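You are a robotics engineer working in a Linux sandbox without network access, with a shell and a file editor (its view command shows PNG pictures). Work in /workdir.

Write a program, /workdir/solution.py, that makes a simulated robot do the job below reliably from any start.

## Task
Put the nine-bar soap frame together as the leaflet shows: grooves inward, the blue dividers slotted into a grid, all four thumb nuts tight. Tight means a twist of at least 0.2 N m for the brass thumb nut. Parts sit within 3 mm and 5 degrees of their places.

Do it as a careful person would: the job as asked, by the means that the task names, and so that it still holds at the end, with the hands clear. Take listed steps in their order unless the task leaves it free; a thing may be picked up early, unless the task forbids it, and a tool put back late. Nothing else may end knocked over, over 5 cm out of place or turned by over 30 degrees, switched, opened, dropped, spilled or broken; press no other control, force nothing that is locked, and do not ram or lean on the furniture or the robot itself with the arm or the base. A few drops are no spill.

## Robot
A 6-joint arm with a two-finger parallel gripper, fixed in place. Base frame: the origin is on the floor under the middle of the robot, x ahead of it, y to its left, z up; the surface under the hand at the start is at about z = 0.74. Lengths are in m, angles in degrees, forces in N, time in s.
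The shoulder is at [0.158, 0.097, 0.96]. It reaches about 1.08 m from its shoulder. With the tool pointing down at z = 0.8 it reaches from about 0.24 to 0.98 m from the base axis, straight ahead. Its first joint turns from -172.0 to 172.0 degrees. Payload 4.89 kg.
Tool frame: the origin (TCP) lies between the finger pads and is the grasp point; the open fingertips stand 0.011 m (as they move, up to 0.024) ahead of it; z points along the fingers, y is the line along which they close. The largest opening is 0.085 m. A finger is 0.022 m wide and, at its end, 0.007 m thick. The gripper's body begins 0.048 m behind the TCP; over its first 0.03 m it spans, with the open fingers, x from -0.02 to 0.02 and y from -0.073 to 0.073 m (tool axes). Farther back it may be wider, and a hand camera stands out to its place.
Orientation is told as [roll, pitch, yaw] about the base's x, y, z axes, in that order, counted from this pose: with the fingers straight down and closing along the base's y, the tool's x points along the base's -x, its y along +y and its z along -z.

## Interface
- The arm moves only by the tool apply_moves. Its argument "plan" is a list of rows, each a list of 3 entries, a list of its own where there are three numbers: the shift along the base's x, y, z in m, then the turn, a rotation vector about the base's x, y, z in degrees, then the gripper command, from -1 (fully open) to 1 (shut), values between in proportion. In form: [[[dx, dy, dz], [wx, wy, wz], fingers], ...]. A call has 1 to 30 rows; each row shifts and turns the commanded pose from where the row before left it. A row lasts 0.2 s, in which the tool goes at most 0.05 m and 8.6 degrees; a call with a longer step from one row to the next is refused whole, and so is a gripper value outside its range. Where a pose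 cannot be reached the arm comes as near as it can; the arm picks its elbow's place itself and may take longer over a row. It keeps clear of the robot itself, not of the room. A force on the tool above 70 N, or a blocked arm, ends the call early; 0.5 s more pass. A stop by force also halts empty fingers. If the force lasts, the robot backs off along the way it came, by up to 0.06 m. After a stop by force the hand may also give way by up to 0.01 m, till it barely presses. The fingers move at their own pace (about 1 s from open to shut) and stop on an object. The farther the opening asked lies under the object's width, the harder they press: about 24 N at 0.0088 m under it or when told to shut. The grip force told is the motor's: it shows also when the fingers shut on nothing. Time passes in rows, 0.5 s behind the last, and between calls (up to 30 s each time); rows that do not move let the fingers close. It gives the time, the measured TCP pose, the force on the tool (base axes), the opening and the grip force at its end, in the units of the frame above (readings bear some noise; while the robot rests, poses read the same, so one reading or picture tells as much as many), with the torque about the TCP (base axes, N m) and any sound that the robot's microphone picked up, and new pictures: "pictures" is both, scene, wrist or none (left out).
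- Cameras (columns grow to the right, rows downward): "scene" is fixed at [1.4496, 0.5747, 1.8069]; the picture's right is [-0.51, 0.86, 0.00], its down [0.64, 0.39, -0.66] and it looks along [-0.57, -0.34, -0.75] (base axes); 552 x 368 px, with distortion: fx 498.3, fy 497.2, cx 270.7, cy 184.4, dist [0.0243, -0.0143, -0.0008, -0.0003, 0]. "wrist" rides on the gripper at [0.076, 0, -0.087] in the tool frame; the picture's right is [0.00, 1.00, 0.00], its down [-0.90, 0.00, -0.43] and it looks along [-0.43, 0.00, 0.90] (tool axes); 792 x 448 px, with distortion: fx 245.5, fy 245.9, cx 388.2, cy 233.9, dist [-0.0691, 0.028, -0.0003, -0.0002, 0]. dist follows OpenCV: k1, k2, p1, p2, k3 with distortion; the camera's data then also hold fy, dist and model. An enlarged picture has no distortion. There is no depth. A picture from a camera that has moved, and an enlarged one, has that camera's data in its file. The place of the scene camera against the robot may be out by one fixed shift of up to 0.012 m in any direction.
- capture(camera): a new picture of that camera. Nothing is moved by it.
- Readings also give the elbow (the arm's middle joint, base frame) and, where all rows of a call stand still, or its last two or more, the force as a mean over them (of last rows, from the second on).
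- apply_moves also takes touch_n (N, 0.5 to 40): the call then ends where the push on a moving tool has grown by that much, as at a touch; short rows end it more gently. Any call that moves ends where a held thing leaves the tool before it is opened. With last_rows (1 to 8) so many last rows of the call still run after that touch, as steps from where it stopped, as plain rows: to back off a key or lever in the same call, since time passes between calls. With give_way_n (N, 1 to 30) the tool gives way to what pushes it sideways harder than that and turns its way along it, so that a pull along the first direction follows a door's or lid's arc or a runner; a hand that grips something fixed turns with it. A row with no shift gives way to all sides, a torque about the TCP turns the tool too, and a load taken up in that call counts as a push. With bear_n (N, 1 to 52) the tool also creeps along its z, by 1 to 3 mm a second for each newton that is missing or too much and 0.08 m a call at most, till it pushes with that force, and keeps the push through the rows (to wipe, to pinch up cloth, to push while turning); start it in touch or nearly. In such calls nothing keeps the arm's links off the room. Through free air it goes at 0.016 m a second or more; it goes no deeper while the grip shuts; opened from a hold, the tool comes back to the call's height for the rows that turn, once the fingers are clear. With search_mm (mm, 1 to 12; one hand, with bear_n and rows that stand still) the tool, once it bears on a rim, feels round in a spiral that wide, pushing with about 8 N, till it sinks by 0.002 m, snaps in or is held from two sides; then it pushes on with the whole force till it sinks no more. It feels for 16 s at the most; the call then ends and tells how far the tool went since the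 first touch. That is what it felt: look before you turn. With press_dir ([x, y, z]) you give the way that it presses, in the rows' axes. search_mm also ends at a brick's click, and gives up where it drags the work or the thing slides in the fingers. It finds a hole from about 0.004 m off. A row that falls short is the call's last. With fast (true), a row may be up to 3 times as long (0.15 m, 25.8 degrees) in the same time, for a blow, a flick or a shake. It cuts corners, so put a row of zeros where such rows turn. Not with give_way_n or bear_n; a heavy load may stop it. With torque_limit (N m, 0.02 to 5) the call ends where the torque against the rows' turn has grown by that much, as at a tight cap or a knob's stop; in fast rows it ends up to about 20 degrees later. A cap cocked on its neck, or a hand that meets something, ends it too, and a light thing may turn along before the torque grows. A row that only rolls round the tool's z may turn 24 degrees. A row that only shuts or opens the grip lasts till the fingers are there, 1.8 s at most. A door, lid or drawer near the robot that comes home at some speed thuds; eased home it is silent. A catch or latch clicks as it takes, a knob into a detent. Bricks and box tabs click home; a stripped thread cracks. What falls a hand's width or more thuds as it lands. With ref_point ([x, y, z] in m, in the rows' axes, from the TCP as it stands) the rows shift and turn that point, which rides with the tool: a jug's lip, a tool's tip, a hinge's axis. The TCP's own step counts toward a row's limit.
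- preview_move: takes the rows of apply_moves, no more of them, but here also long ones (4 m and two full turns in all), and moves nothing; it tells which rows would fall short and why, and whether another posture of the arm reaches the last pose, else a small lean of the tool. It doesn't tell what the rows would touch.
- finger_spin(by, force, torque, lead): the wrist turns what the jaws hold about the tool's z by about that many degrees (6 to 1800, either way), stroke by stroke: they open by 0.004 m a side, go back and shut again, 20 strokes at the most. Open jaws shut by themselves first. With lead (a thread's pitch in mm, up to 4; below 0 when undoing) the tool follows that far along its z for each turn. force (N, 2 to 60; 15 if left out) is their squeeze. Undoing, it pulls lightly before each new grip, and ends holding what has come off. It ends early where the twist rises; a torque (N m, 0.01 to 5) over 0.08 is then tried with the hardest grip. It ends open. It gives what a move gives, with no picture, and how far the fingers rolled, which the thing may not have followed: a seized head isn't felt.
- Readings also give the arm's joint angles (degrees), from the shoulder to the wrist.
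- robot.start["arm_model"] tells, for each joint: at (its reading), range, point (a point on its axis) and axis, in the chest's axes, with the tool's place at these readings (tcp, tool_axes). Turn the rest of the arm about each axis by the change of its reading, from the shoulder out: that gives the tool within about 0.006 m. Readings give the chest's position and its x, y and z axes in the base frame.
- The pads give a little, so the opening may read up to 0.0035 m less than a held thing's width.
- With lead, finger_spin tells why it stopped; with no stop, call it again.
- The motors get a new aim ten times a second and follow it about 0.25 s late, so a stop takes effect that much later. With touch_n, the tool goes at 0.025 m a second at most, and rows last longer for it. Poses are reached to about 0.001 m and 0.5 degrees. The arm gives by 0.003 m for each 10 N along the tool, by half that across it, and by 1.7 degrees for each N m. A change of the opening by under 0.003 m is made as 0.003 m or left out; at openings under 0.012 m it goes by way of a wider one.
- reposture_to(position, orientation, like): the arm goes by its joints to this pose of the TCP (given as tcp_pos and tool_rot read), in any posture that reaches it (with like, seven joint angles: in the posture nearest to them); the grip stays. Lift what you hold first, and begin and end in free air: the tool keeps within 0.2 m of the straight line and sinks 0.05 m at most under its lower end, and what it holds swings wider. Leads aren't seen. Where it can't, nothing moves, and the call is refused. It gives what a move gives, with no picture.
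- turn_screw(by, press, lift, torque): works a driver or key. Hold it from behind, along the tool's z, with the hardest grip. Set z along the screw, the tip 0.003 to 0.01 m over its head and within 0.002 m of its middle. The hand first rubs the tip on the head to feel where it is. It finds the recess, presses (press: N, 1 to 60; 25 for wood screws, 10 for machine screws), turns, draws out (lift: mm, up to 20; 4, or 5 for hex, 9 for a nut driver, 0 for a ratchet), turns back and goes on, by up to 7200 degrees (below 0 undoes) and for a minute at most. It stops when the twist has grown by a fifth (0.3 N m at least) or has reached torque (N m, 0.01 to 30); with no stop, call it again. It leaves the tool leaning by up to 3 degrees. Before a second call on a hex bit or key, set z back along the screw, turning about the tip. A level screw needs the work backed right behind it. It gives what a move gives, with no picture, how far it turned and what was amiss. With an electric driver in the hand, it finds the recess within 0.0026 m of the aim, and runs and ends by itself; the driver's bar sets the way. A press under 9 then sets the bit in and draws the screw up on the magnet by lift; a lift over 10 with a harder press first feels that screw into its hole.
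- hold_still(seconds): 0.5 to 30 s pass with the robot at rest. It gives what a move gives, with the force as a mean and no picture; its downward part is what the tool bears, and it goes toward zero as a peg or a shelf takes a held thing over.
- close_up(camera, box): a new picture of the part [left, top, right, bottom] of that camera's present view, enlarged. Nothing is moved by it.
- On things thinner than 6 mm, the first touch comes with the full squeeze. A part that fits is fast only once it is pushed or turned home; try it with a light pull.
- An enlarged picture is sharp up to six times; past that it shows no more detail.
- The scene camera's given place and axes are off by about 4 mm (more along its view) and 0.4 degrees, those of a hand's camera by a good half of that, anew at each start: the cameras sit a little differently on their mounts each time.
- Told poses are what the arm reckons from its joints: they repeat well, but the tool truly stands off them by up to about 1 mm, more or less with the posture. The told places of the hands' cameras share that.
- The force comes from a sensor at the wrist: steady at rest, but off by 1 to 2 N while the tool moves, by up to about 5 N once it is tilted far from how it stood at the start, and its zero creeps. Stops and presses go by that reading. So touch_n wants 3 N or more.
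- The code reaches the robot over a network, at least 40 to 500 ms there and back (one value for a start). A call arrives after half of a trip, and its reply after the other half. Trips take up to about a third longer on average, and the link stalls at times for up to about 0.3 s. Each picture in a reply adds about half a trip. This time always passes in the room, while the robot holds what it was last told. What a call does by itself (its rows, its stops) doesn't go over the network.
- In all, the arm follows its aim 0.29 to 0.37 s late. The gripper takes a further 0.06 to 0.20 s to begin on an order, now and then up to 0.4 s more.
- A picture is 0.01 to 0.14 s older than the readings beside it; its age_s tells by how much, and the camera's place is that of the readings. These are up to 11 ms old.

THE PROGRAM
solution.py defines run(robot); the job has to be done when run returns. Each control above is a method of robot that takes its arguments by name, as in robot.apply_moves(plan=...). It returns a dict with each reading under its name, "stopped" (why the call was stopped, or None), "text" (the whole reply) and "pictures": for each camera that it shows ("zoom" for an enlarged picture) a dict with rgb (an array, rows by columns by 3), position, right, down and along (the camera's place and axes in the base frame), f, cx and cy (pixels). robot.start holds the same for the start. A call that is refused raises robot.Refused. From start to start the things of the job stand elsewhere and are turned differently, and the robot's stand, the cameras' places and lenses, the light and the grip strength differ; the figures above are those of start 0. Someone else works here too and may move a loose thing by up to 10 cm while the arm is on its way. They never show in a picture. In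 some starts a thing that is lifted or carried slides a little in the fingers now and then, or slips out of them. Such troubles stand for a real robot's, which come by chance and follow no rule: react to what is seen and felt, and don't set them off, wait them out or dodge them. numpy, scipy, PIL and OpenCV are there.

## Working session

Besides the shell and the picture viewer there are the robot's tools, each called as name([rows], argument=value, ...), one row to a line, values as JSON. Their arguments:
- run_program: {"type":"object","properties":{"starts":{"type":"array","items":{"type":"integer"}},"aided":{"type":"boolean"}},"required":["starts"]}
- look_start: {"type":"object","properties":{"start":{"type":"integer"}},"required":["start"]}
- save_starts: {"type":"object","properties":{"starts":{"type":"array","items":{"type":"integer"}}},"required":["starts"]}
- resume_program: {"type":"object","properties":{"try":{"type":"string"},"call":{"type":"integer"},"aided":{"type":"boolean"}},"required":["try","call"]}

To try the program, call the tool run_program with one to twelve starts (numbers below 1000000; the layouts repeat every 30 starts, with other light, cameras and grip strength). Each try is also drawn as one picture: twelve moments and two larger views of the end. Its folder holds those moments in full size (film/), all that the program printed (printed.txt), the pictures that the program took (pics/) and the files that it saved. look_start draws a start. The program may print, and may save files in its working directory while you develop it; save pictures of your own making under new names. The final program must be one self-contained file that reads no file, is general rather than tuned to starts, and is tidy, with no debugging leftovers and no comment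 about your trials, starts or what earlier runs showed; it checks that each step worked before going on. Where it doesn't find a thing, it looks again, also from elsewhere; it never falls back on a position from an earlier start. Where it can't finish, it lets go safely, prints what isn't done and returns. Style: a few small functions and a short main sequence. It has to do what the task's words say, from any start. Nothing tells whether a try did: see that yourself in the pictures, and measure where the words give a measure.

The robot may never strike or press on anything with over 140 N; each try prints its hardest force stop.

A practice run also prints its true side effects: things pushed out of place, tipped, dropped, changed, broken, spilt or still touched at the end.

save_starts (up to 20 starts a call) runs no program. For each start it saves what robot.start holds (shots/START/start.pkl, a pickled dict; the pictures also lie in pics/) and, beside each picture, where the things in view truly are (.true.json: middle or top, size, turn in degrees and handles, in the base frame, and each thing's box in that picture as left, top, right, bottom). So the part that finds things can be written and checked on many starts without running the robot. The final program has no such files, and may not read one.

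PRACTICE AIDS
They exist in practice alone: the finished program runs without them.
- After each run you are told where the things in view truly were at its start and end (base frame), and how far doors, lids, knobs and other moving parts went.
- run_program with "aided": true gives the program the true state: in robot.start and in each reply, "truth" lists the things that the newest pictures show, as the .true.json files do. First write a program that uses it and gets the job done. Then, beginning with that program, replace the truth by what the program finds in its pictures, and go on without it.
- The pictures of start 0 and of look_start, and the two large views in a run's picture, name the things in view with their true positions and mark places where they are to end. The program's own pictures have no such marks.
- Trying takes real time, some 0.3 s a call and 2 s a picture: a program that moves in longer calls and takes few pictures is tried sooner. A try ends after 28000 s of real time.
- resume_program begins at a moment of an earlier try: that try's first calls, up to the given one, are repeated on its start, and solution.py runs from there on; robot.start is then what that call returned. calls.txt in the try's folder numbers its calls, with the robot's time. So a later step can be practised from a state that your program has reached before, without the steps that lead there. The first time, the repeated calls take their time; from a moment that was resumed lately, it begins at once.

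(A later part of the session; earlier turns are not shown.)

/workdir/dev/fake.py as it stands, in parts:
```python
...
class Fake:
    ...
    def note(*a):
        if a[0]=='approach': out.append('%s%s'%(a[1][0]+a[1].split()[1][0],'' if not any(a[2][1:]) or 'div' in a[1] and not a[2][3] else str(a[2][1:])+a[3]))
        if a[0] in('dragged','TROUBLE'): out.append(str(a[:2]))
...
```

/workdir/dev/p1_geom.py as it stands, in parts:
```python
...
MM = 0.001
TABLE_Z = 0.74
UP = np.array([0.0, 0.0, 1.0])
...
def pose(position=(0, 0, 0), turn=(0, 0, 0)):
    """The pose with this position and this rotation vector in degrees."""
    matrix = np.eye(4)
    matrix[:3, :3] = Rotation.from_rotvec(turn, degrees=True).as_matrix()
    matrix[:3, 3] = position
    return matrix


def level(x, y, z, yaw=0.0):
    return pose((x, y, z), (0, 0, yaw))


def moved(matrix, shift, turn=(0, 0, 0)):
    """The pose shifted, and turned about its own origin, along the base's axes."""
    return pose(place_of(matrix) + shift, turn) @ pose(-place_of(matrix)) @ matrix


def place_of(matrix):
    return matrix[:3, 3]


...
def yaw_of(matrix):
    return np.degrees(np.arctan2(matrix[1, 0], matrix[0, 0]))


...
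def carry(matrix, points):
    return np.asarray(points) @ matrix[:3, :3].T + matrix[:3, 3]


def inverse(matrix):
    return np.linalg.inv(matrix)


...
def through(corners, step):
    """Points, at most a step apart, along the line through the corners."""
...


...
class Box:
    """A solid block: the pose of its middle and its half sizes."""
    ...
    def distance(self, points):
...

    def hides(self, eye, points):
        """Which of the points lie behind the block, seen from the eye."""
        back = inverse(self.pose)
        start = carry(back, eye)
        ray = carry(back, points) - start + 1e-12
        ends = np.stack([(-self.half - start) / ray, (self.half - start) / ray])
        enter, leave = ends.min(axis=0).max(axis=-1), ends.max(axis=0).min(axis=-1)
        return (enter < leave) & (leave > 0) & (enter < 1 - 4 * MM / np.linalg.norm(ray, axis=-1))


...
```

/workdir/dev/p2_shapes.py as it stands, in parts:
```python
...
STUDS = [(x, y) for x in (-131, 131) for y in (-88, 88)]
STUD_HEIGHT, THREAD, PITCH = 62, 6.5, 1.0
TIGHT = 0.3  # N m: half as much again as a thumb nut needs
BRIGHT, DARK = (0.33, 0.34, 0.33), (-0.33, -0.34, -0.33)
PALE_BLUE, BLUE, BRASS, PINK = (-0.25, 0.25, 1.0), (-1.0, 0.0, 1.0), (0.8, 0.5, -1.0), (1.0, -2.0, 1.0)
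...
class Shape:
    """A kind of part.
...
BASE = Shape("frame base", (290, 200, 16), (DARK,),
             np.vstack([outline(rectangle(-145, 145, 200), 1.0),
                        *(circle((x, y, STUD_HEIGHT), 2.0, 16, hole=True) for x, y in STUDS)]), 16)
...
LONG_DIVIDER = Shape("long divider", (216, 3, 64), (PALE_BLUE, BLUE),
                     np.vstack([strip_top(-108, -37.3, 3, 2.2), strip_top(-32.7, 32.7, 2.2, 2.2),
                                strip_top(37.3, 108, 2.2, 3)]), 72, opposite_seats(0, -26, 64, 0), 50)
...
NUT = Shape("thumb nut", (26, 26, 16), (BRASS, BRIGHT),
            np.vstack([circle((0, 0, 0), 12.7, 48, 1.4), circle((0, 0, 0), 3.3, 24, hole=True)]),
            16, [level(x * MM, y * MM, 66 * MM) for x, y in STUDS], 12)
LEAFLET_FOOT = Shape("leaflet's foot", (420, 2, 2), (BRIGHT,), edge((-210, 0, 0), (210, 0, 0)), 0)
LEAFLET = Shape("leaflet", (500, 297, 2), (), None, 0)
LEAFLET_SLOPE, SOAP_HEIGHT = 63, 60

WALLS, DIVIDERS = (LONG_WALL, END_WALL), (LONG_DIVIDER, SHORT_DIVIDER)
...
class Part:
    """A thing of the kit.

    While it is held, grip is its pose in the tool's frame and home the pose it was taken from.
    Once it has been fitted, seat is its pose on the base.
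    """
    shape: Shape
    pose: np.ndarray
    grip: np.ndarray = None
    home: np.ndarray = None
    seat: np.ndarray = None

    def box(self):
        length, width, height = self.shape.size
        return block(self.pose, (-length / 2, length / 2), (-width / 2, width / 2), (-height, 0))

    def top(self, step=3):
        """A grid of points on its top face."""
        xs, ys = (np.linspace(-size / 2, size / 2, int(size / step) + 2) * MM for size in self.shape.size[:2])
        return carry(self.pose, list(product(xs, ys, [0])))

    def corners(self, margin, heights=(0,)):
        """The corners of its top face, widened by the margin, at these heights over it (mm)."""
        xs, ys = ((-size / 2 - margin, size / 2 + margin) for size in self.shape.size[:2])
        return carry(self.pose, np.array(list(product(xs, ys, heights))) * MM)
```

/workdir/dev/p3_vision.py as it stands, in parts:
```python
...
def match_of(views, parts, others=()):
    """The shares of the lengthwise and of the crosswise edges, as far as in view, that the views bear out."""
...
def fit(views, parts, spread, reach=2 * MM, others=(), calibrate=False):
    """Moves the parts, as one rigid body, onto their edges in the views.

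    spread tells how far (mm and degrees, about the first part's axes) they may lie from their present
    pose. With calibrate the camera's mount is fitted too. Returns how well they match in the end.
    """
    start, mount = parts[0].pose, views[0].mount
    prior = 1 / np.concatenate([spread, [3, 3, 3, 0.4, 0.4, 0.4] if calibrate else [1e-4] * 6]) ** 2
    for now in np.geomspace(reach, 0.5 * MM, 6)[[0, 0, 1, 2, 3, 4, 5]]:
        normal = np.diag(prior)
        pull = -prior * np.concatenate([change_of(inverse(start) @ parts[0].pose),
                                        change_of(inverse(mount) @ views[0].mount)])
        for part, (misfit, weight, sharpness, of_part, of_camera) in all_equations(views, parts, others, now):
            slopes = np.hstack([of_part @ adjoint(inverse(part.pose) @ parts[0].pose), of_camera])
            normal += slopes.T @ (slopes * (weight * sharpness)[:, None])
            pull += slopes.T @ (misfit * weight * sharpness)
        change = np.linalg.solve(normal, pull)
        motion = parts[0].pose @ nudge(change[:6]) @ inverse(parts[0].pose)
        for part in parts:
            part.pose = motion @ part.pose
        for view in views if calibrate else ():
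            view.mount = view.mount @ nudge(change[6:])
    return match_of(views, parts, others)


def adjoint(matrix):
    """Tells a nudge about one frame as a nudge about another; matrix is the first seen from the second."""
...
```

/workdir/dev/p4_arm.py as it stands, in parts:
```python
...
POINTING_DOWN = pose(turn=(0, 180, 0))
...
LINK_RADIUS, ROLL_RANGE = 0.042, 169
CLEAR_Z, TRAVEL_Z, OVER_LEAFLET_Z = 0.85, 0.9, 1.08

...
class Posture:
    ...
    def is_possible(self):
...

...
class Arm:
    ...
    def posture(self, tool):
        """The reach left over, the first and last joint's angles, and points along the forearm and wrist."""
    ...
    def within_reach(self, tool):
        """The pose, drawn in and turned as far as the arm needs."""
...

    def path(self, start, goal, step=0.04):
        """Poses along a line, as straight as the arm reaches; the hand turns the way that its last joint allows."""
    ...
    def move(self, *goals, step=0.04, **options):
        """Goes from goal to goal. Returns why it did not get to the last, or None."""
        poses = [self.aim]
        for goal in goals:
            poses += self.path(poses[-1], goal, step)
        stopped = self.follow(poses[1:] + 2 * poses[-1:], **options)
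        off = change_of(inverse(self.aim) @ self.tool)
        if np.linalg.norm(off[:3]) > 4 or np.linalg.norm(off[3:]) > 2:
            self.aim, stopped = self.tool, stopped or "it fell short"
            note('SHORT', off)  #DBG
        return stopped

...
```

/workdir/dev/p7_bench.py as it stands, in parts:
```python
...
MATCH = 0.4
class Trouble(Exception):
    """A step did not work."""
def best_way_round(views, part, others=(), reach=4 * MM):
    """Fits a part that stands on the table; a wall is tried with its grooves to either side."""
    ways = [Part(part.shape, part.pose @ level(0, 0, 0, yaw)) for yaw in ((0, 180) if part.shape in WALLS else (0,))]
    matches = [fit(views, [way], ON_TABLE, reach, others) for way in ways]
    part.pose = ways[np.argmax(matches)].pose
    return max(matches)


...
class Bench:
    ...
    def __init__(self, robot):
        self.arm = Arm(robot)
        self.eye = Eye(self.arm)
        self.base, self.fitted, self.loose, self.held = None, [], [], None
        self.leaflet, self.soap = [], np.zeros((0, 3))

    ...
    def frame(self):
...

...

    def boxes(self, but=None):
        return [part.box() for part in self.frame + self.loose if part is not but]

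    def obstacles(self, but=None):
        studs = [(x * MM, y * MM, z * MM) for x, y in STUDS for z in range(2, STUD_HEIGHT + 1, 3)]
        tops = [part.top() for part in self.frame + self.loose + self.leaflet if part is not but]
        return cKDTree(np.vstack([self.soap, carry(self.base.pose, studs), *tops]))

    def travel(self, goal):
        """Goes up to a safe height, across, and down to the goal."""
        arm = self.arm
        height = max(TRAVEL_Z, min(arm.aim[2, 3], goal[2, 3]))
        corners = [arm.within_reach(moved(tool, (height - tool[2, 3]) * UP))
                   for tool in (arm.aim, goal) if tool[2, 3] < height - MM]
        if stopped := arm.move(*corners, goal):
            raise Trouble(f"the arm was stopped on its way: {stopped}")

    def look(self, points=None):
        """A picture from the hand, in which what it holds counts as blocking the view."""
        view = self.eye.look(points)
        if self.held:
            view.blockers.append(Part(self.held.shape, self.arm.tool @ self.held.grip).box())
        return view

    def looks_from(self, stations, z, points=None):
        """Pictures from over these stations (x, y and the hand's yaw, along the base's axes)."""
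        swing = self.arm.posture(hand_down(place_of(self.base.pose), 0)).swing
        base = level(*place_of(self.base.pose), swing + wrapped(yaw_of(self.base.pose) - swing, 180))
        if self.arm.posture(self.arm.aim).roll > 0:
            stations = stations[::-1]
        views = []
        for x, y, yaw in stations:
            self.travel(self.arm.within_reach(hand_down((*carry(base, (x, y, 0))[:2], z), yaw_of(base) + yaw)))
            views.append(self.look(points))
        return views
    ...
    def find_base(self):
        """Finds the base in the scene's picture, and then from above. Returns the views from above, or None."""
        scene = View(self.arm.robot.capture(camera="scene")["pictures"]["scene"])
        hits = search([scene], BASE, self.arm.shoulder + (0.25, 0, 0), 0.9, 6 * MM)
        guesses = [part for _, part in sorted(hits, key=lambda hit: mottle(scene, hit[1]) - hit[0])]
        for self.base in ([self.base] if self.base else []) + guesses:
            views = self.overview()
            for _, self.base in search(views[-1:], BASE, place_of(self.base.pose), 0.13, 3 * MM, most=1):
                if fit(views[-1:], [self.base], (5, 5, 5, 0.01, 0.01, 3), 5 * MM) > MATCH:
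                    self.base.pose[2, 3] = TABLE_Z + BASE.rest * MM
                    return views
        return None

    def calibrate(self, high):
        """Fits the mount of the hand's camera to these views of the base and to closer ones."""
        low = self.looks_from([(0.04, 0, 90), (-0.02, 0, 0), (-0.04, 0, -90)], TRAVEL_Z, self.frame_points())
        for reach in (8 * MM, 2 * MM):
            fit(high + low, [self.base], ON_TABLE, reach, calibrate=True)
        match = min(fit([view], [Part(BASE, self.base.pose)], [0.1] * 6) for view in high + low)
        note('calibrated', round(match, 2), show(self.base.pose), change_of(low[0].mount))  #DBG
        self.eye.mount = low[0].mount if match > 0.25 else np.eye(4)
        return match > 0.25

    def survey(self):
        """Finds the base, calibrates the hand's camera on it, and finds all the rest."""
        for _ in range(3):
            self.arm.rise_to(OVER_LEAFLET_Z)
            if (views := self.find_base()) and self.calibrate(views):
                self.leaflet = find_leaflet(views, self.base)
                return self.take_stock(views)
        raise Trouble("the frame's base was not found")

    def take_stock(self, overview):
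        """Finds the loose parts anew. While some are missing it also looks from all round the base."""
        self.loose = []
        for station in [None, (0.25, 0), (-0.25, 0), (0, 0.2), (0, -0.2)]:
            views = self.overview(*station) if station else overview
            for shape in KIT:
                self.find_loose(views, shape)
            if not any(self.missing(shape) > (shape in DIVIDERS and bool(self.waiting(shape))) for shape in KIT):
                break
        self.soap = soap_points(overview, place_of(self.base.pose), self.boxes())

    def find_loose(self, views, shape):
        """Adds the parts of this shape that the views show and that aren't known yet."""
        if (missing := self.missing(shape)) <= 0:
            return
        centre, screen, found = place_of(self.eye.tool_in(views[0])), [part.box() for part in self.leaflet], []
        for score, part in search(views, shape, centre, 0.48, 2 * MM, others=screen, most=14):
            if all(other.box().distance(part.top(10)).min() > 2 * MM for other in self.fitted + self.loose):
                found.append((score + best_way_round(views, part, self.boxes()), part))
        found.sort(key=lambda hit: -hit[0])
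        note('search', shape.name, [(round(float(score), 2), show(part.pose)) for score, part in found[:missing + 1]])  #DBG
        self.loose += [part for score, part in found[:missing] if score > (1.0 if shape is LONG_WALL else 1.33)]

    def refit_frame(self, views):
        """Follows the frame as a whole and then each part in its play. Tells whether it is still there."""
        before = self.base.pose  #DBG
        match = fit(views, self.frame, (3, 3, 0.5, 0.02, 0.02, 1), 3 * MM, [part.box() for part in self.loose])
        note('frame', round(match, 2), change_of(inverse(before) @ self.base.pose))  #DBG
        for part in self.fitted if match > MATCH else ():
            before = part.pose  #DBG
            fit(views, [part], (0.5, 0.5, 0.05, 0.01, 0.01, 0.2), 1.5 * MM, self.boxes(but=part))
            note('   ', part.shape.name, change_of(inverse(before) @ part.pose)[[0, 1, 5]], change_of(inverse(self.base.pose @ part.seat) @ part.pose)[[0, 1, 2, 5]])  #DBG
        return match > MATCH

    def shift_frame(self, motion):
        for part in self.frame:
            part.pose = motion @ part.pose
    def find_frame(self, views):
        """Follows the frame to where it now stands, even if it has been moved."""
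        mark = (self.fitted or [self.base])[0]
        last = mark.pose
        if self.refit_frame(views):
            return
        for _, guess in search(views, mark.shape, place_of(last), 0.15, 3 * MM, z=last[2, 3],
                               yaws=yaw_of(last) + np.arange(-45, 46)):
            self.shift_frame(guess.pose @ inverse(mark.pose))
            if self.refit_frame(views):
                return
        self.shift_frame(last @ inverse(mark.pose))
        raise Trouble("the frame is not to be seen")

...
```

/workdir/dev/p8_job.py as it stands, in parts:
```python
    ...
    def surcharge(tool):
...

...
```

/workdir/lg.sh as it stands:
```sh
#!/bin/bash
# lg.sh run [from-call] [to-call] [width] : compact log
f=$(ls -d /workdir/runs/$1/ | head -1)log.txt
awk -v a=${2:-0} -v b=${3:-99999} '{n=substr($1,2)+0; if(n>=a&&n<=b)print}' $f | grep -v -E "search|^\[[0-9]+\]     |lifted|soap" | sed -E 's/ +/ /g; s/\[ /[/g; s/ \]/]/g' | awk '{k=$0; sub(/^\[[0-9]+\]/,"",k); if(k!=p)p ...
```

View /workdir/start0/pics/000_scene.png

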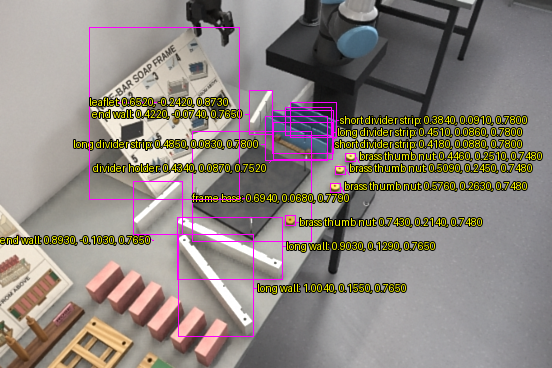

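```bash
cd /workdir; for s in 1 9 ; do echo == $s; ./lg.sh 023_start$s 0 90 200 | head -50; done; cat runs/023_start7/printed.txt | head; ./lg.sh 023_start7 0 120 180
```

```text
== 1
[3] TRUE new leaflet [0.759, -0.294, 0.873] 173.0 tilt 0 [0.74, 1.005]
[14] calibrated 0.27 [785. 22.8 756.] yaw 0.57 [-1.12 -1.39 -3.8 -0.12 0.09 -0.29]
[14] leaflet [(0.85, '[750. -296.1 740.] yaw 173.57'), (0.43, '[692.7 248.4 740.] yaw -7.43')]
[22] approach long wall (0, 0, -4, 0) room 48 cost 4 1.0 [973.7 50.7 790.] yaw 90.03 [-0.03 0.04 0.07]
[23] settle 0 [0.51 -0.25 -0.04 -0. 0. 0.03]
[25] TRUE held long wall top [-1. 0. -9.] tilt 4 tool [-4.0, 0.0, 90.0] z [0.74, 0.791]
[25] closed None 0.0202 24.1 [-0.1, 0.2, 1.3] [-0.02, -0.05, -0.02]
[26] TRUE held long wall top [-1. -1. -9.] tilt 4 tool [-4.0, 0.0, 90.0] z [0.804, 0.855]
[27] grip 1.0 [-0.41 -0.19 0.97 0.03 -0.37 -0.] now [-0. -0.19 -9.31] width 20.2
[28] TRUE held long wall top [-1. 1. -9.] tilt 1 tool [0.0, 0.4, 0.6] z [0.832, 0.884]
[29] grip 1.0 [0.06 0.05 -0.41 0.02 0.5 0.03] now [-0.07 -0.14 -8.9] width 20.2
[30] TRUE held long wall top [-1. 1. -9.] tilt 1 tool [0.0, 0.4, 0.6] z [0.832, 0.884]
[30] frame 0.74 [-0.14 -0.28 0.01 -0. -0. 0.01]
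[31] TRUE held long wall top [-1. 0. -9.] tilt 1 tool [0.1, -0.1, 0.6] z [0.823, 0.873]
[32] TRUE held long wall top [-0. 1. -9.] tilt 0 tool [-0.1, -0.1, 0.6] z [0.823, 0.873]
[32] settle 1 [0.19 -0.13 0.11 0.04 0.04 -0.05]
[33] TRUE held long wall top [-1. 1. -9.] tilt 0 tool [-0.1, -0.1, 0.6] z [0.812, 0.862]
[33] descend 11.1 of 11.0 None [-0.3, 0.3, -2.2] [-0.04, -0.07, 0.0] [-0.38 0.02 11.1 0. -0. -0.]
[34] TRUE held long wall top [-1. 1. -9.] tilt 0 tool [-0.1, -0.1, 0.6] z [0.812, 0.862]
[34] grip 1.0 [0.03 -0.04 -0.08 0.02 0.09 -0.] now [-0.1 -0.18 -8.82] width 20.2
[35] TRUE held long wall top [-1. 0. -9.] tilt 0 tool [-0.1, -0.1, 0.6] z [0.761, 0.811]
[35] descend 51.0 of 50.9 None [-0.1, 0.2, -2.5] [-0.04, -0.01, 0.01] [-0.01 0.19 51. 0. -0. -0.]
[36] TRUE held long wall top [-1. 0. -9.] tilt 0 tool [-0.1, -0.1, 0.6] z [0.756, 0.806]
[36] descend 4.5 of 6.9 stopped in row 9: [0.0, -0.1, -2.2] [0.01, -0.02, 0.0] [-0.09 0.21 4.5 0. -0. -0.]
[37] TRUE new long wall [0.787, -0.065, 0.781] 1.0 tilt 0 [0.756, 0.806]
[40] approach long wall (180, -45, 44, -6) room 6 cost 60 0.9 [1129.7 44.6 790.] yaw 98.56 [0.49 0.22 0.06]
[42] settle 1 [0.4 -0.09 0.34 0.06 -0.05 0.07]
[44] closed None 0.031 24.8 [-4.6, 0.1, 11.1] [0.08, -0.1, -0.09]
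[45] TRUE new long wall [1.134, 0.045, 0.76] 98.0 tilt 64 [0.74, 0.78]
[46] TRUE new long wall [1.138, 0.046, 0.75] 99.0 tilt 90 [0.74, 0.76]
[46] TROUBLE the fingers did not get hold of the long wall
[52] frame 0.68 [0.49 0.37 0.28 0. 0.01 0.]
== 9
[3] TRUE new leaflet [0.884, -0.478, 0.873] 180.0 tilt 0 [0.74, 1.005]
[14] calibrated 0.5 [851.5 -107.2 756.] yaw 0.48 [-1.7 -1.01 0.85 -0.03 -0.11 -0.48]
[14] leaflet [(0.72, '[887.7 -483.7 740.] yaw -179.52'), (0.35, '[819.3 117. 740.] yaw 12.48')]
[16] approach long wall (0, 0, -20, 0) room 13 cost 20 0.99 [1048.9 -129.5 790.] yaw 93.13 [-1.55 -0.4 0.11]
[18] settle 1 [0.45 -0.25 0.17 -0.1 0.01 0.03]
[20] TRUE held long wall top [1. 1. -7.] tilt 19 tool [-19.9, 0.0, 93.1] z [0.74, 0.794]
[20] closed None 0.0199 37.1 [-0.1, -0.4, 2.5] [0.03, 0.07, 0.0]
[21] TRUE held long wall top [1. 1. -7.] tilt 19 tool [-19.9, 0.0, 93.1] z [0.799, 0.853]
[22] grip 1.0 [0.11 -0.24 1.86 -0. 0.18 0.46] now [0.03 -0.24 -5.79] width 19.9
[23] TRUE held long wall top [0. -0. -7.] tilt 0 tool [-0.2, 0.0, 0.1] z [0.834, 0.884]
[24] grip 0.98 [-0.06 0.13 -0.24 -0. 0.32 0.01] now [0.09 -0.1 -5.55] width 19.9
[25] TRUE held long wall top [0. -0. -7.] tilt 0 tool [-0.2, 0.0, 0.1] z [0.834, 0.884]
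[25] frame 0.72 [-0.44 -0.12 0. -0. -0. -0.06]
[26] TRUE held long wall top [0. -1. -6.] tilt 1 tool [0.0, -0.7, 0.1] z [0.822, 0.876]
[27] TRUE held long wall top [1. -1. -7.] tilt 1 tool [0.1, -0.3, -0.4] z [0.823, 0.875]
[28] TRUE held long wall top [1. 0. -7.] tilt 1 tool [-0.2, -0.6, 0.0] z [0.822, 0.875]
[29] TRUE held long wall top [1. 0. -6.] tilt 1 tool [0.0, -0.7, 0.0] z [0.822, 0.876]
[30] TRUE held long wall top [0. -0. -6.] tilt 1 tool [0.2, -0.2, 0.0] z [0.823, 0.875]
[31] TRUE held long wall top [0. 0. -6.] tilt 1 tool [-0.1, -0.7, 0.0] z [0.822, 0.876]
[32] TRUE held long wall top [0. 0. -7.] tilt 1 tool [0.1, -0.4, 0.0] z [0.823, 0.875]
[34] TRUE held long wall top [1. -0. -7.] tilt 1 tool [0.1, -0.4, 0.0] z [0.823, 0.875]
[34] settle 8 [-0.03 0.19 -0.05 -0.09 0.08 -0.05]
[35] TRUE held long wall top [0. -0. -7.] tilt 1 tool [0.1, -0.4, 0.0] z [0.812, 0.864]
[35] descend 11.0 of 11.0 None [-0.5, 0.2, -2.3] [-0.02, -0.08, 0.02] [-0.22 -0.02 11. -0. -0. 0.]
[36] TRUE held long wall top [0. -0. -7.] tilt 1 tool [0.1, -0.4, 0.0] z [0.812, 0.864]
[36] grip 1.0 [-0.12 -0.05 0.15 -0. -0.06 -0.04] now [0.2 -0.16 -5.7] width 19.9
[37] TRUE held long wall top [1. 0. -7.] tilt 1 tool [0.1, -0.4, 0.0] z [0.761, 0.813]
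[37] descend 51.2 of 51.0 None [-0.2, 0.1, -2.4] [-0.01, -0.03, 0.01] [0.16 -0.19 51.2 -0. -0. 0.]
[38] TRUE held long wall top [1. -0. -7.] tilt 0 tool [0.1, -0.2, 0.0] z [0.756, 0.806]
[38] descend 5.8 of 6.8 None [-0.1, 0.5, 2.4] [-0.1, 0.55, -0.01] [0.64 0.39 5.8 -0. 0.2 0.]
[39] TRUE new long wall [0.851, -0.195, 0.781] 0.0 tilt 0 [0.756, 0.806]
[42] approach long wall (180, 45, -36, 0) room 10 cost 46 0.63 [1104.4 -189.1 790.] yaw -85.53 [1.78 1.08 0.11]
[43] settle 0 [-0.59 0.13 -0.1 0.2 0.02 0.2]
[45] TRUE held long wall top [46. 0. -0.] tilt 37 tool [-36.4, -0.3, 94.2] z [0.74, 0.792]
[45] closed None 0.0199 37.8 [0.9, -1.2, 4.9] [0.11, -0.08, 0.05]
[46] TRUE held long wall top [46. 0. -1.] tilt 36 tool [-36.0, 0.0, 94.3] z [0.788, 0.841]
[47] grip 1.0 [1.03 0.26 2.04 0.01 -0.3 0.17] now [45.38 -0.26 -0.57] width 19.9
[48] TRUE held long wall top [46. -0. -0.] tilt 21 tool [-21.0, -0.6, -12.0] z [0.859, 0.914]
[49] TRUE held long wall top [45. -0. 4.] tilt 26 tool [-20.5, -9.8, -73.8] z [0.745, 0.871]
[50] TRUE held long wall top [45. 0. 3.] tilt 26 tool [-20.8, -9.9, -73.8] z [0.745, 0.871]
[50] descend 0.4 of 30.0 stopped in row 5: [-1.4, 3.5, 4.4] [-0.32, -0.31, 0.06] [-0.25 1.53 -0.09 0.3 -0.09 0.04]
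[51] TRUE new long wall [0.874, -0.093, 0.808] 108.0 tilt 32 [0.745, 0.871]
[52] TRUE new long wall [0.871, -0.076, 0.803] 107.0 tilt 26 [0.74, 0.867]
[53] TRUE new long wall [0.862, -0.077, 0.802] 107.0 tilt 15 [0.74, 0.864]
[54] approach long wall (0, 0, 0, 0) room 17 cost 0 0.06 [851.4 -106.2 806.] yaw -151.93 [0.67 0.95 -172.35]
[54] TROUBLE the long wall is no longer where it was seen
[60] frame 0.72 [0.13 -0.1 0.9 0.01 0.01 0.06]
The frame is together, and all four thumb nuts are tight.
[3] TRUE new leaflet [0.829, -0.302, 0.873] -176.0 tilt 0 [0.74, 1.005]
[14] calibrated 0.89 [816.5 55.1 756.] yaw 10.61 [1.3 1.8 -0.59 -0.16 -0.21 0.28]
[14] leaflet [(0.83, '[820.2 -307.4 740.] yaw -176.39'), (0.48, '[866.9 274.5 740.] yaw 12.61')]
[22] approach long wall (0, 0, 16, 0) room 41 cost 16 0.96 [1032.4 41.9 790.] yaw -94.31 [-1.68 0.36 0.03]
[23] settle 0 [0.49 0.04 0.05 -0.1 0.07 0.11]
[25] TRUE held long wall top [-0. 1. -7.] tilt 16 tool [16.1, 0.0, -94.3] z [0.74, 0.794]
[25] closed None 0.0201 25.4 [-0.6, -0.3, 2.3] [0.06, 0.06, 0.05]
[26] TRUE held long wall top [0. 1. -7.] tilt 16 tool [16.0, 0.1, -94.4] z [0.801, 0.854]
[27] grip 1.0 [-0.38 0.28 1.63 -0. 0.07 -0.2] now [0.62 0.28 -6.34] width 20.1
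[28] TRUE held long wall top [0. 0. -7.] tilt 0 tool [0.1, 0.0, 10.6] z [0.834, 0.884]
[29] grip 1.0 [-0.03 0.08 -0.12 -0. 0.21 -0.02] now [0.65 0.36 -6.22] width 20.1
[30] TRUE held long wall top [0. 0. -7.] tilt 0 tool [0.1, 0.0, 10.6] z [0.834, 0.884]
[30] frame 0.98 [0.33 -0.27 -0.01 -0. -0. 0.05]
[31] TRUE held long wall top [0. -0. -6.] tilt 0 tool [0.1, 0.0, 10.6] z [0.823, 0.873]
[32] TRUE held long wall top [0. -0. -7.] tilt 0 tool [0.2, -0.1, 10.7] z [0.823, 0.874]
[33] TRUE held long wall top [0. -0. -6.] tilt 1 tool [-0.2, -0.4, 11.0] z [0.822, 0.875]
[34] TRUE held long wall top [0. -0. -7.] tilt 1 tool [0.1, -0.2, 11.0] z [0.823, 0.874]
[34] settle 3 [-0.02 0.16 -0.13 -0.1 0.07 -0.12]
[35] TRUE held long wall top [0. 0. -7.] tilt 0 tool [0.1, -0.2, 10.9] z [0.812, 0.863]
[35] descend 11.0 of 11.0 None [-0.3, 0.3, -3.5] [0.02, 0.03, -0.03] [-0.23 0.34 11. 0. -0. 0.1]
[36] TRUE held long wall top [0. 0. -7.] tilt 0 tool [0.1, -0.2, 10.9] z [0.812, 0.863]
[36] grip 1.0 [0.01 -0.04 0.13 -0. -0.01 -0.01] now [0.63 0.32 -6.35] width 20.1
[37] TRUE held long wall top [0. 1. -7.] tilt 0 tool [0.0, -0.2, 11.0] z [0.761, 0.813]
[37] descend 50.9 of 51.0 None [-0.5, -0.6, -3.2] [0.1, -0.05, 0.02] [0.23 -0.38 50.9 0.1 0. -0.1]
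[38] TRUE held long wall top [0. 0. -7.] tilt 0 tool [0.1, -0.1, 11.0] z [0.756, 0.806]
[38] descend 5.8 of 7.1 None [0.3, -0.2, 0.1] [0.06, -0.05, 0.0] [-0.2 0.06 5.8 -0.1 0.1 0.]
[39] TRUE new long wall [0.834, -0.031, 0.781] 11.0 tilt 0 [0.756, 0.806]
[42] approach long wall (180, 0, -36, 0) room 16 cost 36 0.87 [1105.9 -25. 790.] yaw -82.74 [-0.73 1.1 0.01]
[44] settle 1 [0.17 0.01 0.11 -0. -0.19 0.09]
[46] TRUE held long wall top [-0. -0. 1.] tilt 37 tool [-36.3, -0.1, 97.3] z [0.74, 0.792]
[46] closed None 0.0201 24.9 [-2.0, -0.5, 7.8] [0.08, 0.18, 0.1]
[47] TRUE held long wall top [-1. -0. 1.] tilt 36 tool [-35.9, -0.2, 97.3] z [0.787, 0.84]
[48] TRUE held long wall top [-1. 0. 1.] tilt 36 tool [-35.9, -0.2, 97.3] z [0.787, 0.84]
[48] grip 1.0 [0.26 0.02 0.91 0.03 -0.44 -0.27] now [0.09 -0.02 1.23] width 20.1
[49] TRUE held long wall top [-0. -1. 1.] tilt 1 tool [-0.1, -0.5, 31.0] z [0.77, 0.822]
[50] TRUE held long wall top [-0. -0. 1.] tilt 0 tool [0.0, -0.4, 30.9] z [0.756, 0.806]
[50] descend 15.0 of 30.0 stopped in row 20: [-0.2, -0.1, -1.9] [-0.07, 0.13, 0.02] [0.06 -0.25 15. -0.1 0.1 0.1]
[51] TRUE new long wall [0.819, 0.055, 0.781] -149.0 tilt 0 [0.756, 0.806]
[54] approach long wall (180, 0, 0, 0) room 17 cost 0 1.0 [817.8 54.3 806.] yaw -149.31 [-0.41 1.04 0.03]
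[56] settle 1 [-0.08 0.11 -0.11 0. -0. 0.19]
[58] TRUE held long wall top [-1. 0. -10.] tilt 0 tool [0.0, 0.0, 30.6] z [0.756, 0.806]
[58] closed None 0.0201 24.8 [-0.2, 0.1, -0.4] [0.0, 0.03, 0.08]
[59] TRUE held long wall top [-1. 0. -10.] tilt 0 tool [0.0, 0.0, 30.5] z [0.821, 0.871]
[60] grip 1.0 [-0.05 0.03 -0.24 -0. -0.22 -0.] now [0.21 -0.03 -10.15] width 20.1
[61] TRUE held long wall top [-0. 0. -11.] tilt 0 tool [0.2, -0.3, 10.7] z [0.832, 0.883]
[62] grip 1.0 [-0.09 0.03 -0.29 -0. -0.08 -0.03] now [0.12 -0.06 -9.86] width 20.1
[63] TRUE held long wall top [-0. 0. -11.] tilt 0 tool [0.2, -0.3, 10.7] z [0.832, 0.883]
[63] frame 1.0 [-0.22 0.28 0.55 -0. 0. 0.03]
[64] TRUE held long wall top [-1. 0. -11.] tilt 0 tool [0.2, -0.3, 10.7] z [0.823, 0.874]
[65] TRUE held long wall top [-0. 0. -10.] tilt 0 tool [-0.2, -0.4, 10.7] z [0.823, 0.875]
[66] TRUE held long wall top [-1. -0. -10.] tilt 0 tool [0.1, -0.5, 10.7] z [0.823, 0.875]
[67] TRUE held long wall top [-1. -0. -11.] tilt 0 tool [-0.2, -0.3, 10.7] z [0.823, 0.874]
[68] TRUE held long wall top [-1. -0. -10.] tilt 0 tool [0.2, -0.4, 10.7] z [0.822, 0.874]
[69] TRUE held long wall top [-1. 0. -10.] tilt 0 tool [0.0, -0.5, 10.7] z [0.823, 0.875]
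[70] TRUE held long wall top [-0. 0. -10.] tilt 0 tool [-0.1, -0.4, 10.7] z [0.823, 0.875]
[70] settle 6 [-0.13 -0.07 0.17 0.09 -0.09 0.03]
[71] TRUE held long wall top [-0. 0. -10.] tilt 0 tool [-0.1, -0.3, 10.7] z [0.812, 0.863]
[71] descend 10.9 of 11.0 None [-0.1, -0.4, -2.5] [0.05, 0.03, 0.03] [0.16 0.14 10.9 -0. 0.1 -0.]
[72] TRUE held long wall top [-0. 0. -10.] tilt 0 tool [-0.1, -0.3, 10.7] z [0.812, 0.863]
[72] grip 1.0 [0.03 0. 0.01 -0. -0.07 -0.08] now [0.14 -0.06 -9.87] width 20.1
[73] TRUE held long wall top [-1. -0. -10.] tilt 0 tool [-0.1, -0.3, 10.7] z [0.76, 0.812]
[73] descend 51.8 of 51.1 None [-0.1, -0.1, -3.1] [0.01, -0.01, 0.03] [0.33 0.31 51.8 0. -0. 0.]
[74] TRUE held long wall top [-1. 0. -10.] tilt 0 tool [-0.1, -0.2, 10.7] z [0.756, 0.806]
[74] descend 5.0 of 6.3 None [-0.3, 0.2, 0.9] [-0.09, 0.35, 0.05] [0.18 -0.27 5. -0. 0.1 -0.]
[75] TRUE new long wall [0.801, 0.142, 0.781] -169.0 tilt 0 [0.756, 0.806]
[80] frame 0.74 [0.11 -0.27 -0.52 0. 0.07 -0.04]
[80] check long wall 0.83 [0.45 -0.01 -0.04 -1.1 0.07 0.08] [0.14 -0.22]
[80] check long wall 0.84 [-0.56 0. -0.01 0. -0.12 -0.05] [-0.32 0.31]
[82] approach end wall (0, 0, 0, 0) room 48 cost 0 1.0 [912.8 -113.3 790.] yaw 5.32 [0.78 0.43 -0.01]
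[83] settle 0 [0.13 0.27 0. -0.2 -0.1 -0.18]
[85] TRUE held end wall top [-0. -0. -10.] tilt 0 tool [0.2, -0.1, 5.5] z [0.74, 0.79]
[85] closed None 0.0149 25.7 [-0.2, -0.1, 0.3] [0.01, 0.01, 0.03]
[86] TRUE held end wall top [-1. -0. -11.] tilt 0 tool [0.2, 0.0, 5.5] z [0.805, 0.855]
[87] grip 1.0 [-0.21 0.19 -0.73 -0. 0.28 -0.2] now [0.17 0.19 -9.77] width 14.9
[88] TRUE held end wall top [-0. -0. -10.] tilt 0 tool [0.1, -0.4, -79.1] z [0.821, 0.872]
[89] grip 0.98 [0.24 -0.07 -0.72 -0.01 0.76 -0.05] now [-0.07 0.12 -9.05] width 14.9
[90] TRUE held end wall top [-0. -0. -10.] tilt 0 tool [0.1, -0.4, -79.1] z [0.821, 0.872]
[90] frame 0.83 [-0.05 0.22 -0.33 -0.01 0.01 0.01]
[91] TRUE held end wall top [-0. 0. -10.] tilt 1 tool [0.1, -1.2, -79.1] z [0.811, 0.864]
[92] TRUE held end wall top [-0. 0. -10.] tilt 1 tool [0.1, -1.2, -78.9] z [0.811, 0.864]
[93] TRUE held end wall top [-0. -0. -11.] tilt 1 tool [0.1, -1.2, -78.9] z [0.81, 0.863]
[94] TRUE held end wall top [-0. 0. -11.] tilt 1 tool [0.1, -1.2, -78.9] z [0.81, 0.864]
[94] settle 3 [0.1 -0.12 0.4 -0.1 -0.06 -0.04]
[95] TRUE held end wall top [-0. 0. -11.] tilt 1 tool [0.1, -1.2, -78.9] z [0.799, 0.852]
[95] descend 11.0 of 11.0 None [-0.4, -0.3, -1.9] [0.04, -0.06, 0.03] [0.11 0.06 11. -0. 0. -0.]
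[96] TRUE held end wall top [-0. 0. -11.] tilt 1 tool [0.1, -1.2, -78.9] z [0.799, 0.852]
[96] grip 0.98 [0. 0.04 0.09 -0.01 -0.08 0.06] now [-0.07 0.16 -9.14] width 14.9
[97] TRUE held end wall top [-0. -0. -11.] tilt 1 tool [0.1, -1.2, -78.9] z [0.76, 0.813]
[97] descend 39.3 of 39.0 None [-0.2, -0.5, -1.6] [0.06, -0.02, 0.02] [0.98 0.17 39.29 -0. 0. -0.]
[98] TRUE held end wall top [-0. 0. -11.] tilt 1 tool [0.1, -0.7, -78.9] z [0.756, 0.808]
[98] descend 4.7 of 6.7 None [-0.6, -0.8, 3.0] [0.3, 0.11, -0.01] [-0.16 -0.26 4.7 -0. 0.5 0.]
[99] TRUE new end wall [0.707, 0.034, 0.781] -79.0 tilt 0 [0.756, 0.806]
[102] approach end wall (0, 0, 0, 0) room 16 cost 0 1.0 [728.4 -126.7 790.] yaw -22.42 [0.46 0.27 -0.]
[104] settle 1 [0.33 0.09 -0. -0. -0.2 -0.12]
[106] TRUE held end wall top [-1. -0. -10.] tilt 0 tool [0.0, -0.2, -22.3] z [0.74, 0.79]
[106] closed None 0.0149 24.6 [0.0, 0.2, -0.5] [-0.07, -0.08, 0.03]
[107] TRUE held end wall top [-1. 0. -10.] tilt 0 tool [0.0, -0.2, -22.3] z [0.805, 0.855]
[108] grip 1.0 [-0.19 0.04 -0.58 -0.01 0.33 -0.13] now [-0.49 0.04 -9.72] width 14.9
[109] TRUE held end wall top [-1. -1. -10.] tilt 1 tool [-0.1, -0.7, 100.8] z [0.82, 0.872]
[110] grip 0.95 [0.4 0.08 -0.73 -0.01 0.61 0.] now [-0.88 0.12 -8.98] width 14.9
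[111] TRUE held end wall top [-1. -1. -10.] tilt 1 tool [-0.1, -0.7, 100.8] z [0.82, 0.872]
[111] frame 0.75 [-0.02 0.02 0.54 0.01 -0.01 0.01]
[112] TRUE held end wall top [-1. -0. -10.] tilt 1 tool [0.2, -1.2, 100.8] z [0.811, 0.864]
[113] TRUE held end wall top [-1. -0. -10.] tilt 1 tool [0.1, -1.4, 100.8] z [0.811, 0.864]
[114] TRUE held end wall top [-1. -0. -11.] tilt 1 tool [0.1, -0.9, 100.8] z [0.811, 0.863]
[115] TRUE held end wall top [-2. 0. -10.] tilt 1 tool [0.0, -1.2, 100.8] z [0.811, 0.864]
[116] TRUE held end wall top [-1. 0. -11.] tilt 1 tool [0.0, -1.2, 100.8] z [0.81, 0.863]
[116] settle 4 [0.15 -0.21 0.78 0.01 -0.06 0.09]
[117] TRUE held end wall top [-1. -0. -10.] tilt 1 tool [0.0, -1.2, 100.8] z [0.8, 0.853]
[117] descend 10.2 of 11.0 None [-0.2, -0.1, -2.0] [0.0, -0.01, 0.01] [-0.14 0.24 10.21 -0. 0. -0.]
[118] TRUE held end wall top [-1. -0. -10.] tilt 1 tool [0.0, -1.2, 100.8] z [0.8, 0.852]
[118] grip 0.98 [-0. -0.02 -0.13 -0.01 0.23 -0.03] now [-0.88 0.1 -8.85] width 14.9
[119] TRUE held end wall top [-1. -0. -10.] tilt 1 tool [0.0, -1.2, 100.8] z [0.76, 0.813]
[119] descend 40.3 of 39.8 None [0.0, 0.2, -1.6] [-0.05, 0.03, 0.01] [1.16 -0.04 40.28 -0. 0. -0.]
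[120] TRUE held end wall top [-1. -0. -11.] tilt 0 tool [0.0, -0.6, 100.9] z [0.756, 0.807]
[120] descend 4.6 of 6.5 None [-0.5, -0.8, 1.6] [-0.26, -0.09, 0.01] [-0.39 -0.09 4.61 -0. 0.6 -0.1]
```

```bash
cd /workdir/dev; cp -r /workdir/dev /tmp/dev_bak_ctx5a
python3 - <<'EOF'
import re
def sub(f,a,b,n=1):
    s=open(f).read(); assert s.count(a)>=1,(f,a); open(f,'w').write(s.replace(a,b) if n==0 else s.replace(a,b,n))
# ---- p1: surface points and renamings of a block
sub('p1_geom.py','''    def hides(self, eye, points):''','''    def surface(self, step=3 * MM):
        """A grid of points on all its faces."""
        ticks = [np.linspace(-half, half, int(2 * half / step) + 2) for half in self.half]
        faces = [np.meshgrid(*ticks[:axis], ticks[axis][[0, -1]], *ticks[axis + 1:]) for axis in range(3)]
        return carry(self.pose, np.vstack([np.stack(face, axis=-1).reshape(-1, 3) for face in faces]))

    def turned(self, turn):
        """The same block with its axes named anew, after this turn."""
        return Box(self.pose @ pose(turn=turn), np.abs(Rotation.from_rotvec(turn, degrees=True).inv().apply(self.half)))

    def hides(self, eye, points):''')
# ---- p2
sub('p2_shapes.py','''TIGHT = 0.3  # N m: half as much again as a thumb nut needs
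''','''TIGHT, TIGHT_ENOUGH = 0.35, 0.22  # N m: the twist aimed at, and the least at which a weak grip may slip
''')
sub('p2_shapes.py','''LEAFLET = Shape("leaflet", (500, 297, 2), (), None, 0)
''','''LEAFLET = Shape("leaflet", (500, 297, 2), (), None, 0)
HOLDER = Shape("divider holder", (140, 132, 24), (), None, 24)
''')
sub('p2_shapes.py','''    seat: np.ndarray = None

''','''    seat: np.ndarray = None
    tight: bool = False

''')
s=open('p2_shapes.py').read()
a=s.index('    def top(self'); b=s.index('    def corners(')
open('p2_shapes.py','w').write(s[:a]+s[b:])
sub('p4_arm.py','CLEAR_Z, TRAVEL_Z, OVER_LEAFLET_Z = 0.85, 0.9, 1.08','CLEAR_Z, LOW_LOOK_Z, OVER_LEAFLET_Z = 0.838, 0.9, 1.08')
EOF
cat > p6_plan.py <<'EOF'
# ---------------------------------------------------------------- choosing a grasp

LIFT = 0.065
PAD = 11  # mm: half the width of a finger


def fingertip(gap):
    """How far (mm) the fingertips stand ahead of the TCP when each is this far from the middle."""
    return np.sqrt(57 ** 2 - (gap - 5) ** 2) - 32.5


def hand_points(opening):
    """Points on the outside of the gripper and its camera, in the tool's frame."""
    gap = opening / MM / 2
    tip = fingertip(gap)
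    finger = through([(PAD, gap, tip), (PAD, gap + 7, tip), (PAD, gap + 13, tip - 37), (20, gap + 31, tip - 48),
                      (20, gap + 31, tip - 58), (20, 68, -75), (38, 45, -95)], 4)
    camera = list(product(range(56, 100, 8), range(-32, 40, 8), [-72]))
    return np.vstack([camera, *(finger * (x, y, 1) for x in (-1, -0.5, 0, 0.5, 1) for y in (-1, 1))]) * MM


def backed(tool, distance):
    return tool @ pose((0, 0, -distance))


@dataclass
class Grasp:
    """Takes a block from its top by its y sides: shifted along it, leant across it by tip and along it by rake.

    A tipped grasp hooks the block's upper edge, and rolls the block over its foot into line with the fingers.
    """
    box: Box
    along: float = 0
    tip: float = 0
    rake: float = 0

    def effort(self):
        return abs(self.tip) + 0.7 * abs(self.rake) + 0.2 * abs(self.along)

    def rolled(self, share):
        """How the block has moved when this share of the roll is done."""
        foot = self.box.pose @ pose(self.box.half * (0, -np.sign(self.tip), -1))
        return foot @ pose(turn=(share * self.tip, 0, 0)) @ inverse(foot)

    def stage(self, share=0.0, play=6.0):
        """The tool's pose and opening when this share of the roll is done, with this play (mm) at each finger."""
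        _, width, height = 2 * self.box.half / MM
        side, slant, depth = np.copysign(1, self.tip), self.tip * (1 - share), min(32, height - 4)
        (cos_slant, cos_rake), (sin_slant, sin_rake) = (np.abs(f(np.radians([slant, self.rake]))) for f in (np.cos, np.sin))
        gap = ((width + play) * cos_slant + depth * sin_slant + play) / 2
        on_side = pose(np.array([self.along, -side * (width / 2 + play), height / 2 - depth]) * MM, (slant, 0, 0))
        pads = pose(np.array([0, side * gap, PAD * (cos_rake + sin_rake)]) * MM, (0, self.rake, 0)) @ POINTING_DOWN
        tool = self.rolled(share) @ self.box.pose @ on_side @ backed(pads, (fingertip(gap - play) - PAD) * MM)
        return tool, 2 * gap * MM


def grasps_of(part):
    box = part.box()
    if part.shape is NUT:
        return [Grasp(Box(box.pose @ level(0, 0, 0, yaw), box.half), rake=rake)
                for yaw, rake in product(range(0, 360, 15), range(-35, 36, 5))]
    if part.shape in WALLS:
        choices = product(range(-45, 46, 15), range(-44, 45, 4), range(-30, 31, 6))
    else:
        choices = product([-15 if part.shape is LONG_DIVIDER else 0], [0], range(-21, 22, 3))
    return [Grasp(box, *choice) for box, choice in product((box, box.turned((0, 0, 180))), choices)]


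def clearance(arm, tool, opening, obstacles):
    """How far the hand and the wrist keep from a tree of obstacle points and from the table."""
    hand = carry(tool, hand_points(opening))
    return min(obstacles.query(hand, distance_upper_bound=0.02)[0].min(), 3 * (hand[:, 2].min() - TABLE_Z),
               obstacles.query(arm.posture(tool).links, distance_upper_bound=0.07)[0].min() - LINK_RADIUS - 5 * MM)


def tightness(arm, stages, obstacles):
    """The price of coming in to the first of these poses with their openings, and going through the others."""
    stages = [*stages, *((backed(stages[0][0], distance), stages[0][1]) for distance in (0.03, LIFT))]
    if not all(arm.posture(tool).is_possible() for tool, _ in stages):
        return np.inf
    room = min(clearance(arm, *stage, obstacles) for stage in stages) / MM
    tightness.room = room  #DBG
    return 0.5 * max(12 - room, 0) + 10 * max(6 - room, 0)


def best_grasp(arm, grasps, obstacles, surcharge):
    """The price of the cheapest grasp that the arm reaches, with its surcharge, and that grasp."""
    least, best = np.inf, None
    for grasp in sorted(grasps, key=Grasp.effort):
        if grasp.effort() >= least:
            break
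        price = grasp.effort() + tightness(arm, [grasp.stage(), grasp.stage(1, 2)], obstacles)
        if price < least and (price := price + surcharge(grasp)) < least:
            least, best = price, grasp
            best.room, best.cost = tightness.room, price  #DBG
    return least, best


EOF
python3 - <<'EOF'
def sub(f,a,b,n=1):
    s=open(f).read(); assert s.count(a)>=1,(f,a); open(f,'w').write(s.replace(a,b) if n==0 else s.replace(a,b,n))
f='p7_bench.py'
sub(f,'''    part.pose = ways[np.argmax(matches)].pose
    return max(matches)''','''    best = np.argmax([match.mean() for match in matches])
    part.pose = ways[best].pose
    return matches[best].min()''')
sub(f,'''        self.leaflet, self.soap = [], np.zeros((0, 3))''','''        self.leaflet, self.holder, self.soap = [], [], np.zeros((0, 3))''')
s=open(f).read()
a=s.index('    def boxes(self'); b=s.index('    def look(self')
s=s[:a]+'''    def boxes(self, but=None):
        return [part.box() for part in self.frame + self.loose if part is not but]

    def obstacles(self, but=None):
        studs = [(x * MM, y * MM, z * MM) for x, y in STUDS for z in range(2, STUD_HEIGHT + 1, 3)]
        boxes = self.boxes(but) + [part.box() for part in self.leaflet + self.holder]
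        return cKDTree(np.vstack([self.soap, carry(self.base.pose, studs), *(box.surface() for box in boxes)]))

    def is_clear(self, tool):
        """Tells whether the hand and what it holds stay above the kit and away from the things that stand taller."""
        points = carry(tool, hand_points(self.arm.opening))
        if self.held:
            points = np.vstack([points, Part(self.held.shape, tool @ self.held.grip).box().surface(0.02)])
        links = self.arm.posture(tool).links
        return points[:, 2].min() > CLEAR_Z and all(
            box.distance(points).min() > 12 * MM and box.distance(links).min() > LINK_RADIUS
            for box in (part.box() for part in self.leaflet + self.loose))

    def travel(self, goal):
        """Goes up as far as is needed to clear everything, across, and down to the goal."""
        arm = self.arm
        for height in np.arange(min(arm.aim[2, 3], goal[2, 3]), 1.2, 0.01):
            corners = [arm.within_reach(moved(tool, (height - tool[2, 3]) * UP)) if tool[2, 3] < height else tool
                       for tool in (arm.aim, goal)]
            if all(self.is_clear(tool) for tool in [corners[0], *arm.path(*corners)]):
                break
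        if height > max(0.93, arm.aim[2, 3], goal[2, 3]): note('  high', height)  #DBG
        stopped = arm.move(*corners, goal, step=0.02 if self.held else 0.04)
        if stopped == FELL_SHORT:
            stopped = arm.move(corners[1], goal, step=0.02)
        if stopped:
            raise Trouble(f"the arm was stopped on its way: {stopped}")

'''+s[b:]
open(f,'w').write(s)
sub(f,'(5, 5, 5, 0.01, 0.01, 3), 5 * MM) > MATCH','(5, 5, 5, 0.01, 0.01, 3), 5 * MM).min() > MATCH')
sub(f,'TRAVEL_Z','LOW_LOOK_Z',0)
sub(f,'''match = min(fit([view], [Part(BASE, self.base.pose)], [0.1] * 6) for view in high + low)''','''match = min(match_of([view], [self.base]).mean() for view in high + low)''')
sub(f,'''                return self.take_stock(views)
''','''                self.take_stock(views)
                return self.find_holder()
''')
sub(f,'''    def take_stock(self''','''    def find_holder(self):
        """The holder lies under the middle of the waiting dividers."""
        if dividers := [part.pose for part in self.loose if part.shape in DIVIDERS]:
            x, y, _ = place_of(np.mean(dividers, axis=0))
            self.holder = [Part(HOLDER, level(x, y, TABLE_Z + HOLDER.rest * MM, yaw_of(dividers[0])))]

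    def take_stock(self''')
sub(f,'part.top(10)','part.box().surface(0.01)')
sub(f,'''        """Follows the frame as a whole and then each part in its play. Tells whether it is still there."""''','''        """Follows the frame as a whole and then each part in its play. Returns how well the whole matches."""''')
sub(f,'''note('frame', round(match, 2),''','''note('frame', match,''')
sub(f,'''self.fitted if match > MATCH else ():''','''self.fitted if match.max() > MATCH else ():''')
sub(f,'''  #DBG
        return match > MATCH

    def shift''','''  #DBG
        return match

    def shift''')
sub(f,'if self.refit_frame(views):','if self.refit_frame(views).min() > MATCH:',0)
sub('p4_arm.py','stopped or "it fell short"','stopped or FELL_SHORT')
sub('p4_arm.py','''OVER_LEAFLET_Z = 0.838, 0.9, 1.08
''','''OVER_LEAFLET_Z = 0.838, 0.9, 1.08
FELL_SHORT = "it fell short"
''')
EOF
grep -n "match_of" -r /tmp/dev_bak_1030/p3_vision.py; sed -n '/^def fit/,/^def adjoint/p' /tmp/dev_bak_1030/p3_vision.py | tail -14
```

```text
            pull += slopes.T @ (misfit * weight * sharpness)
            matches.extend(weight > 0.2)
            crosswise.extend(np.abs(of_part[:, 0]) > np.abs(of_part[:, 1]))
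        change = np.linalg.solve(normal, pull)
        motion = parts[0].pose @ nudge(change[:6]) @ inverse(parts[0].pose)
        for part in parts:
            part.pose = motion @ part.pose
        for view in views if calibrate else ():
            view.mount = view.mount @ nudge(change[6:])
    matches, crosswise = np.array(matches, bool), np.array(crosswise, bool)
    return min(matches[group].sum() / max(group.sum(), 4) for group in (crosswise, ~crosswise))


def adjoint(matrix):
```

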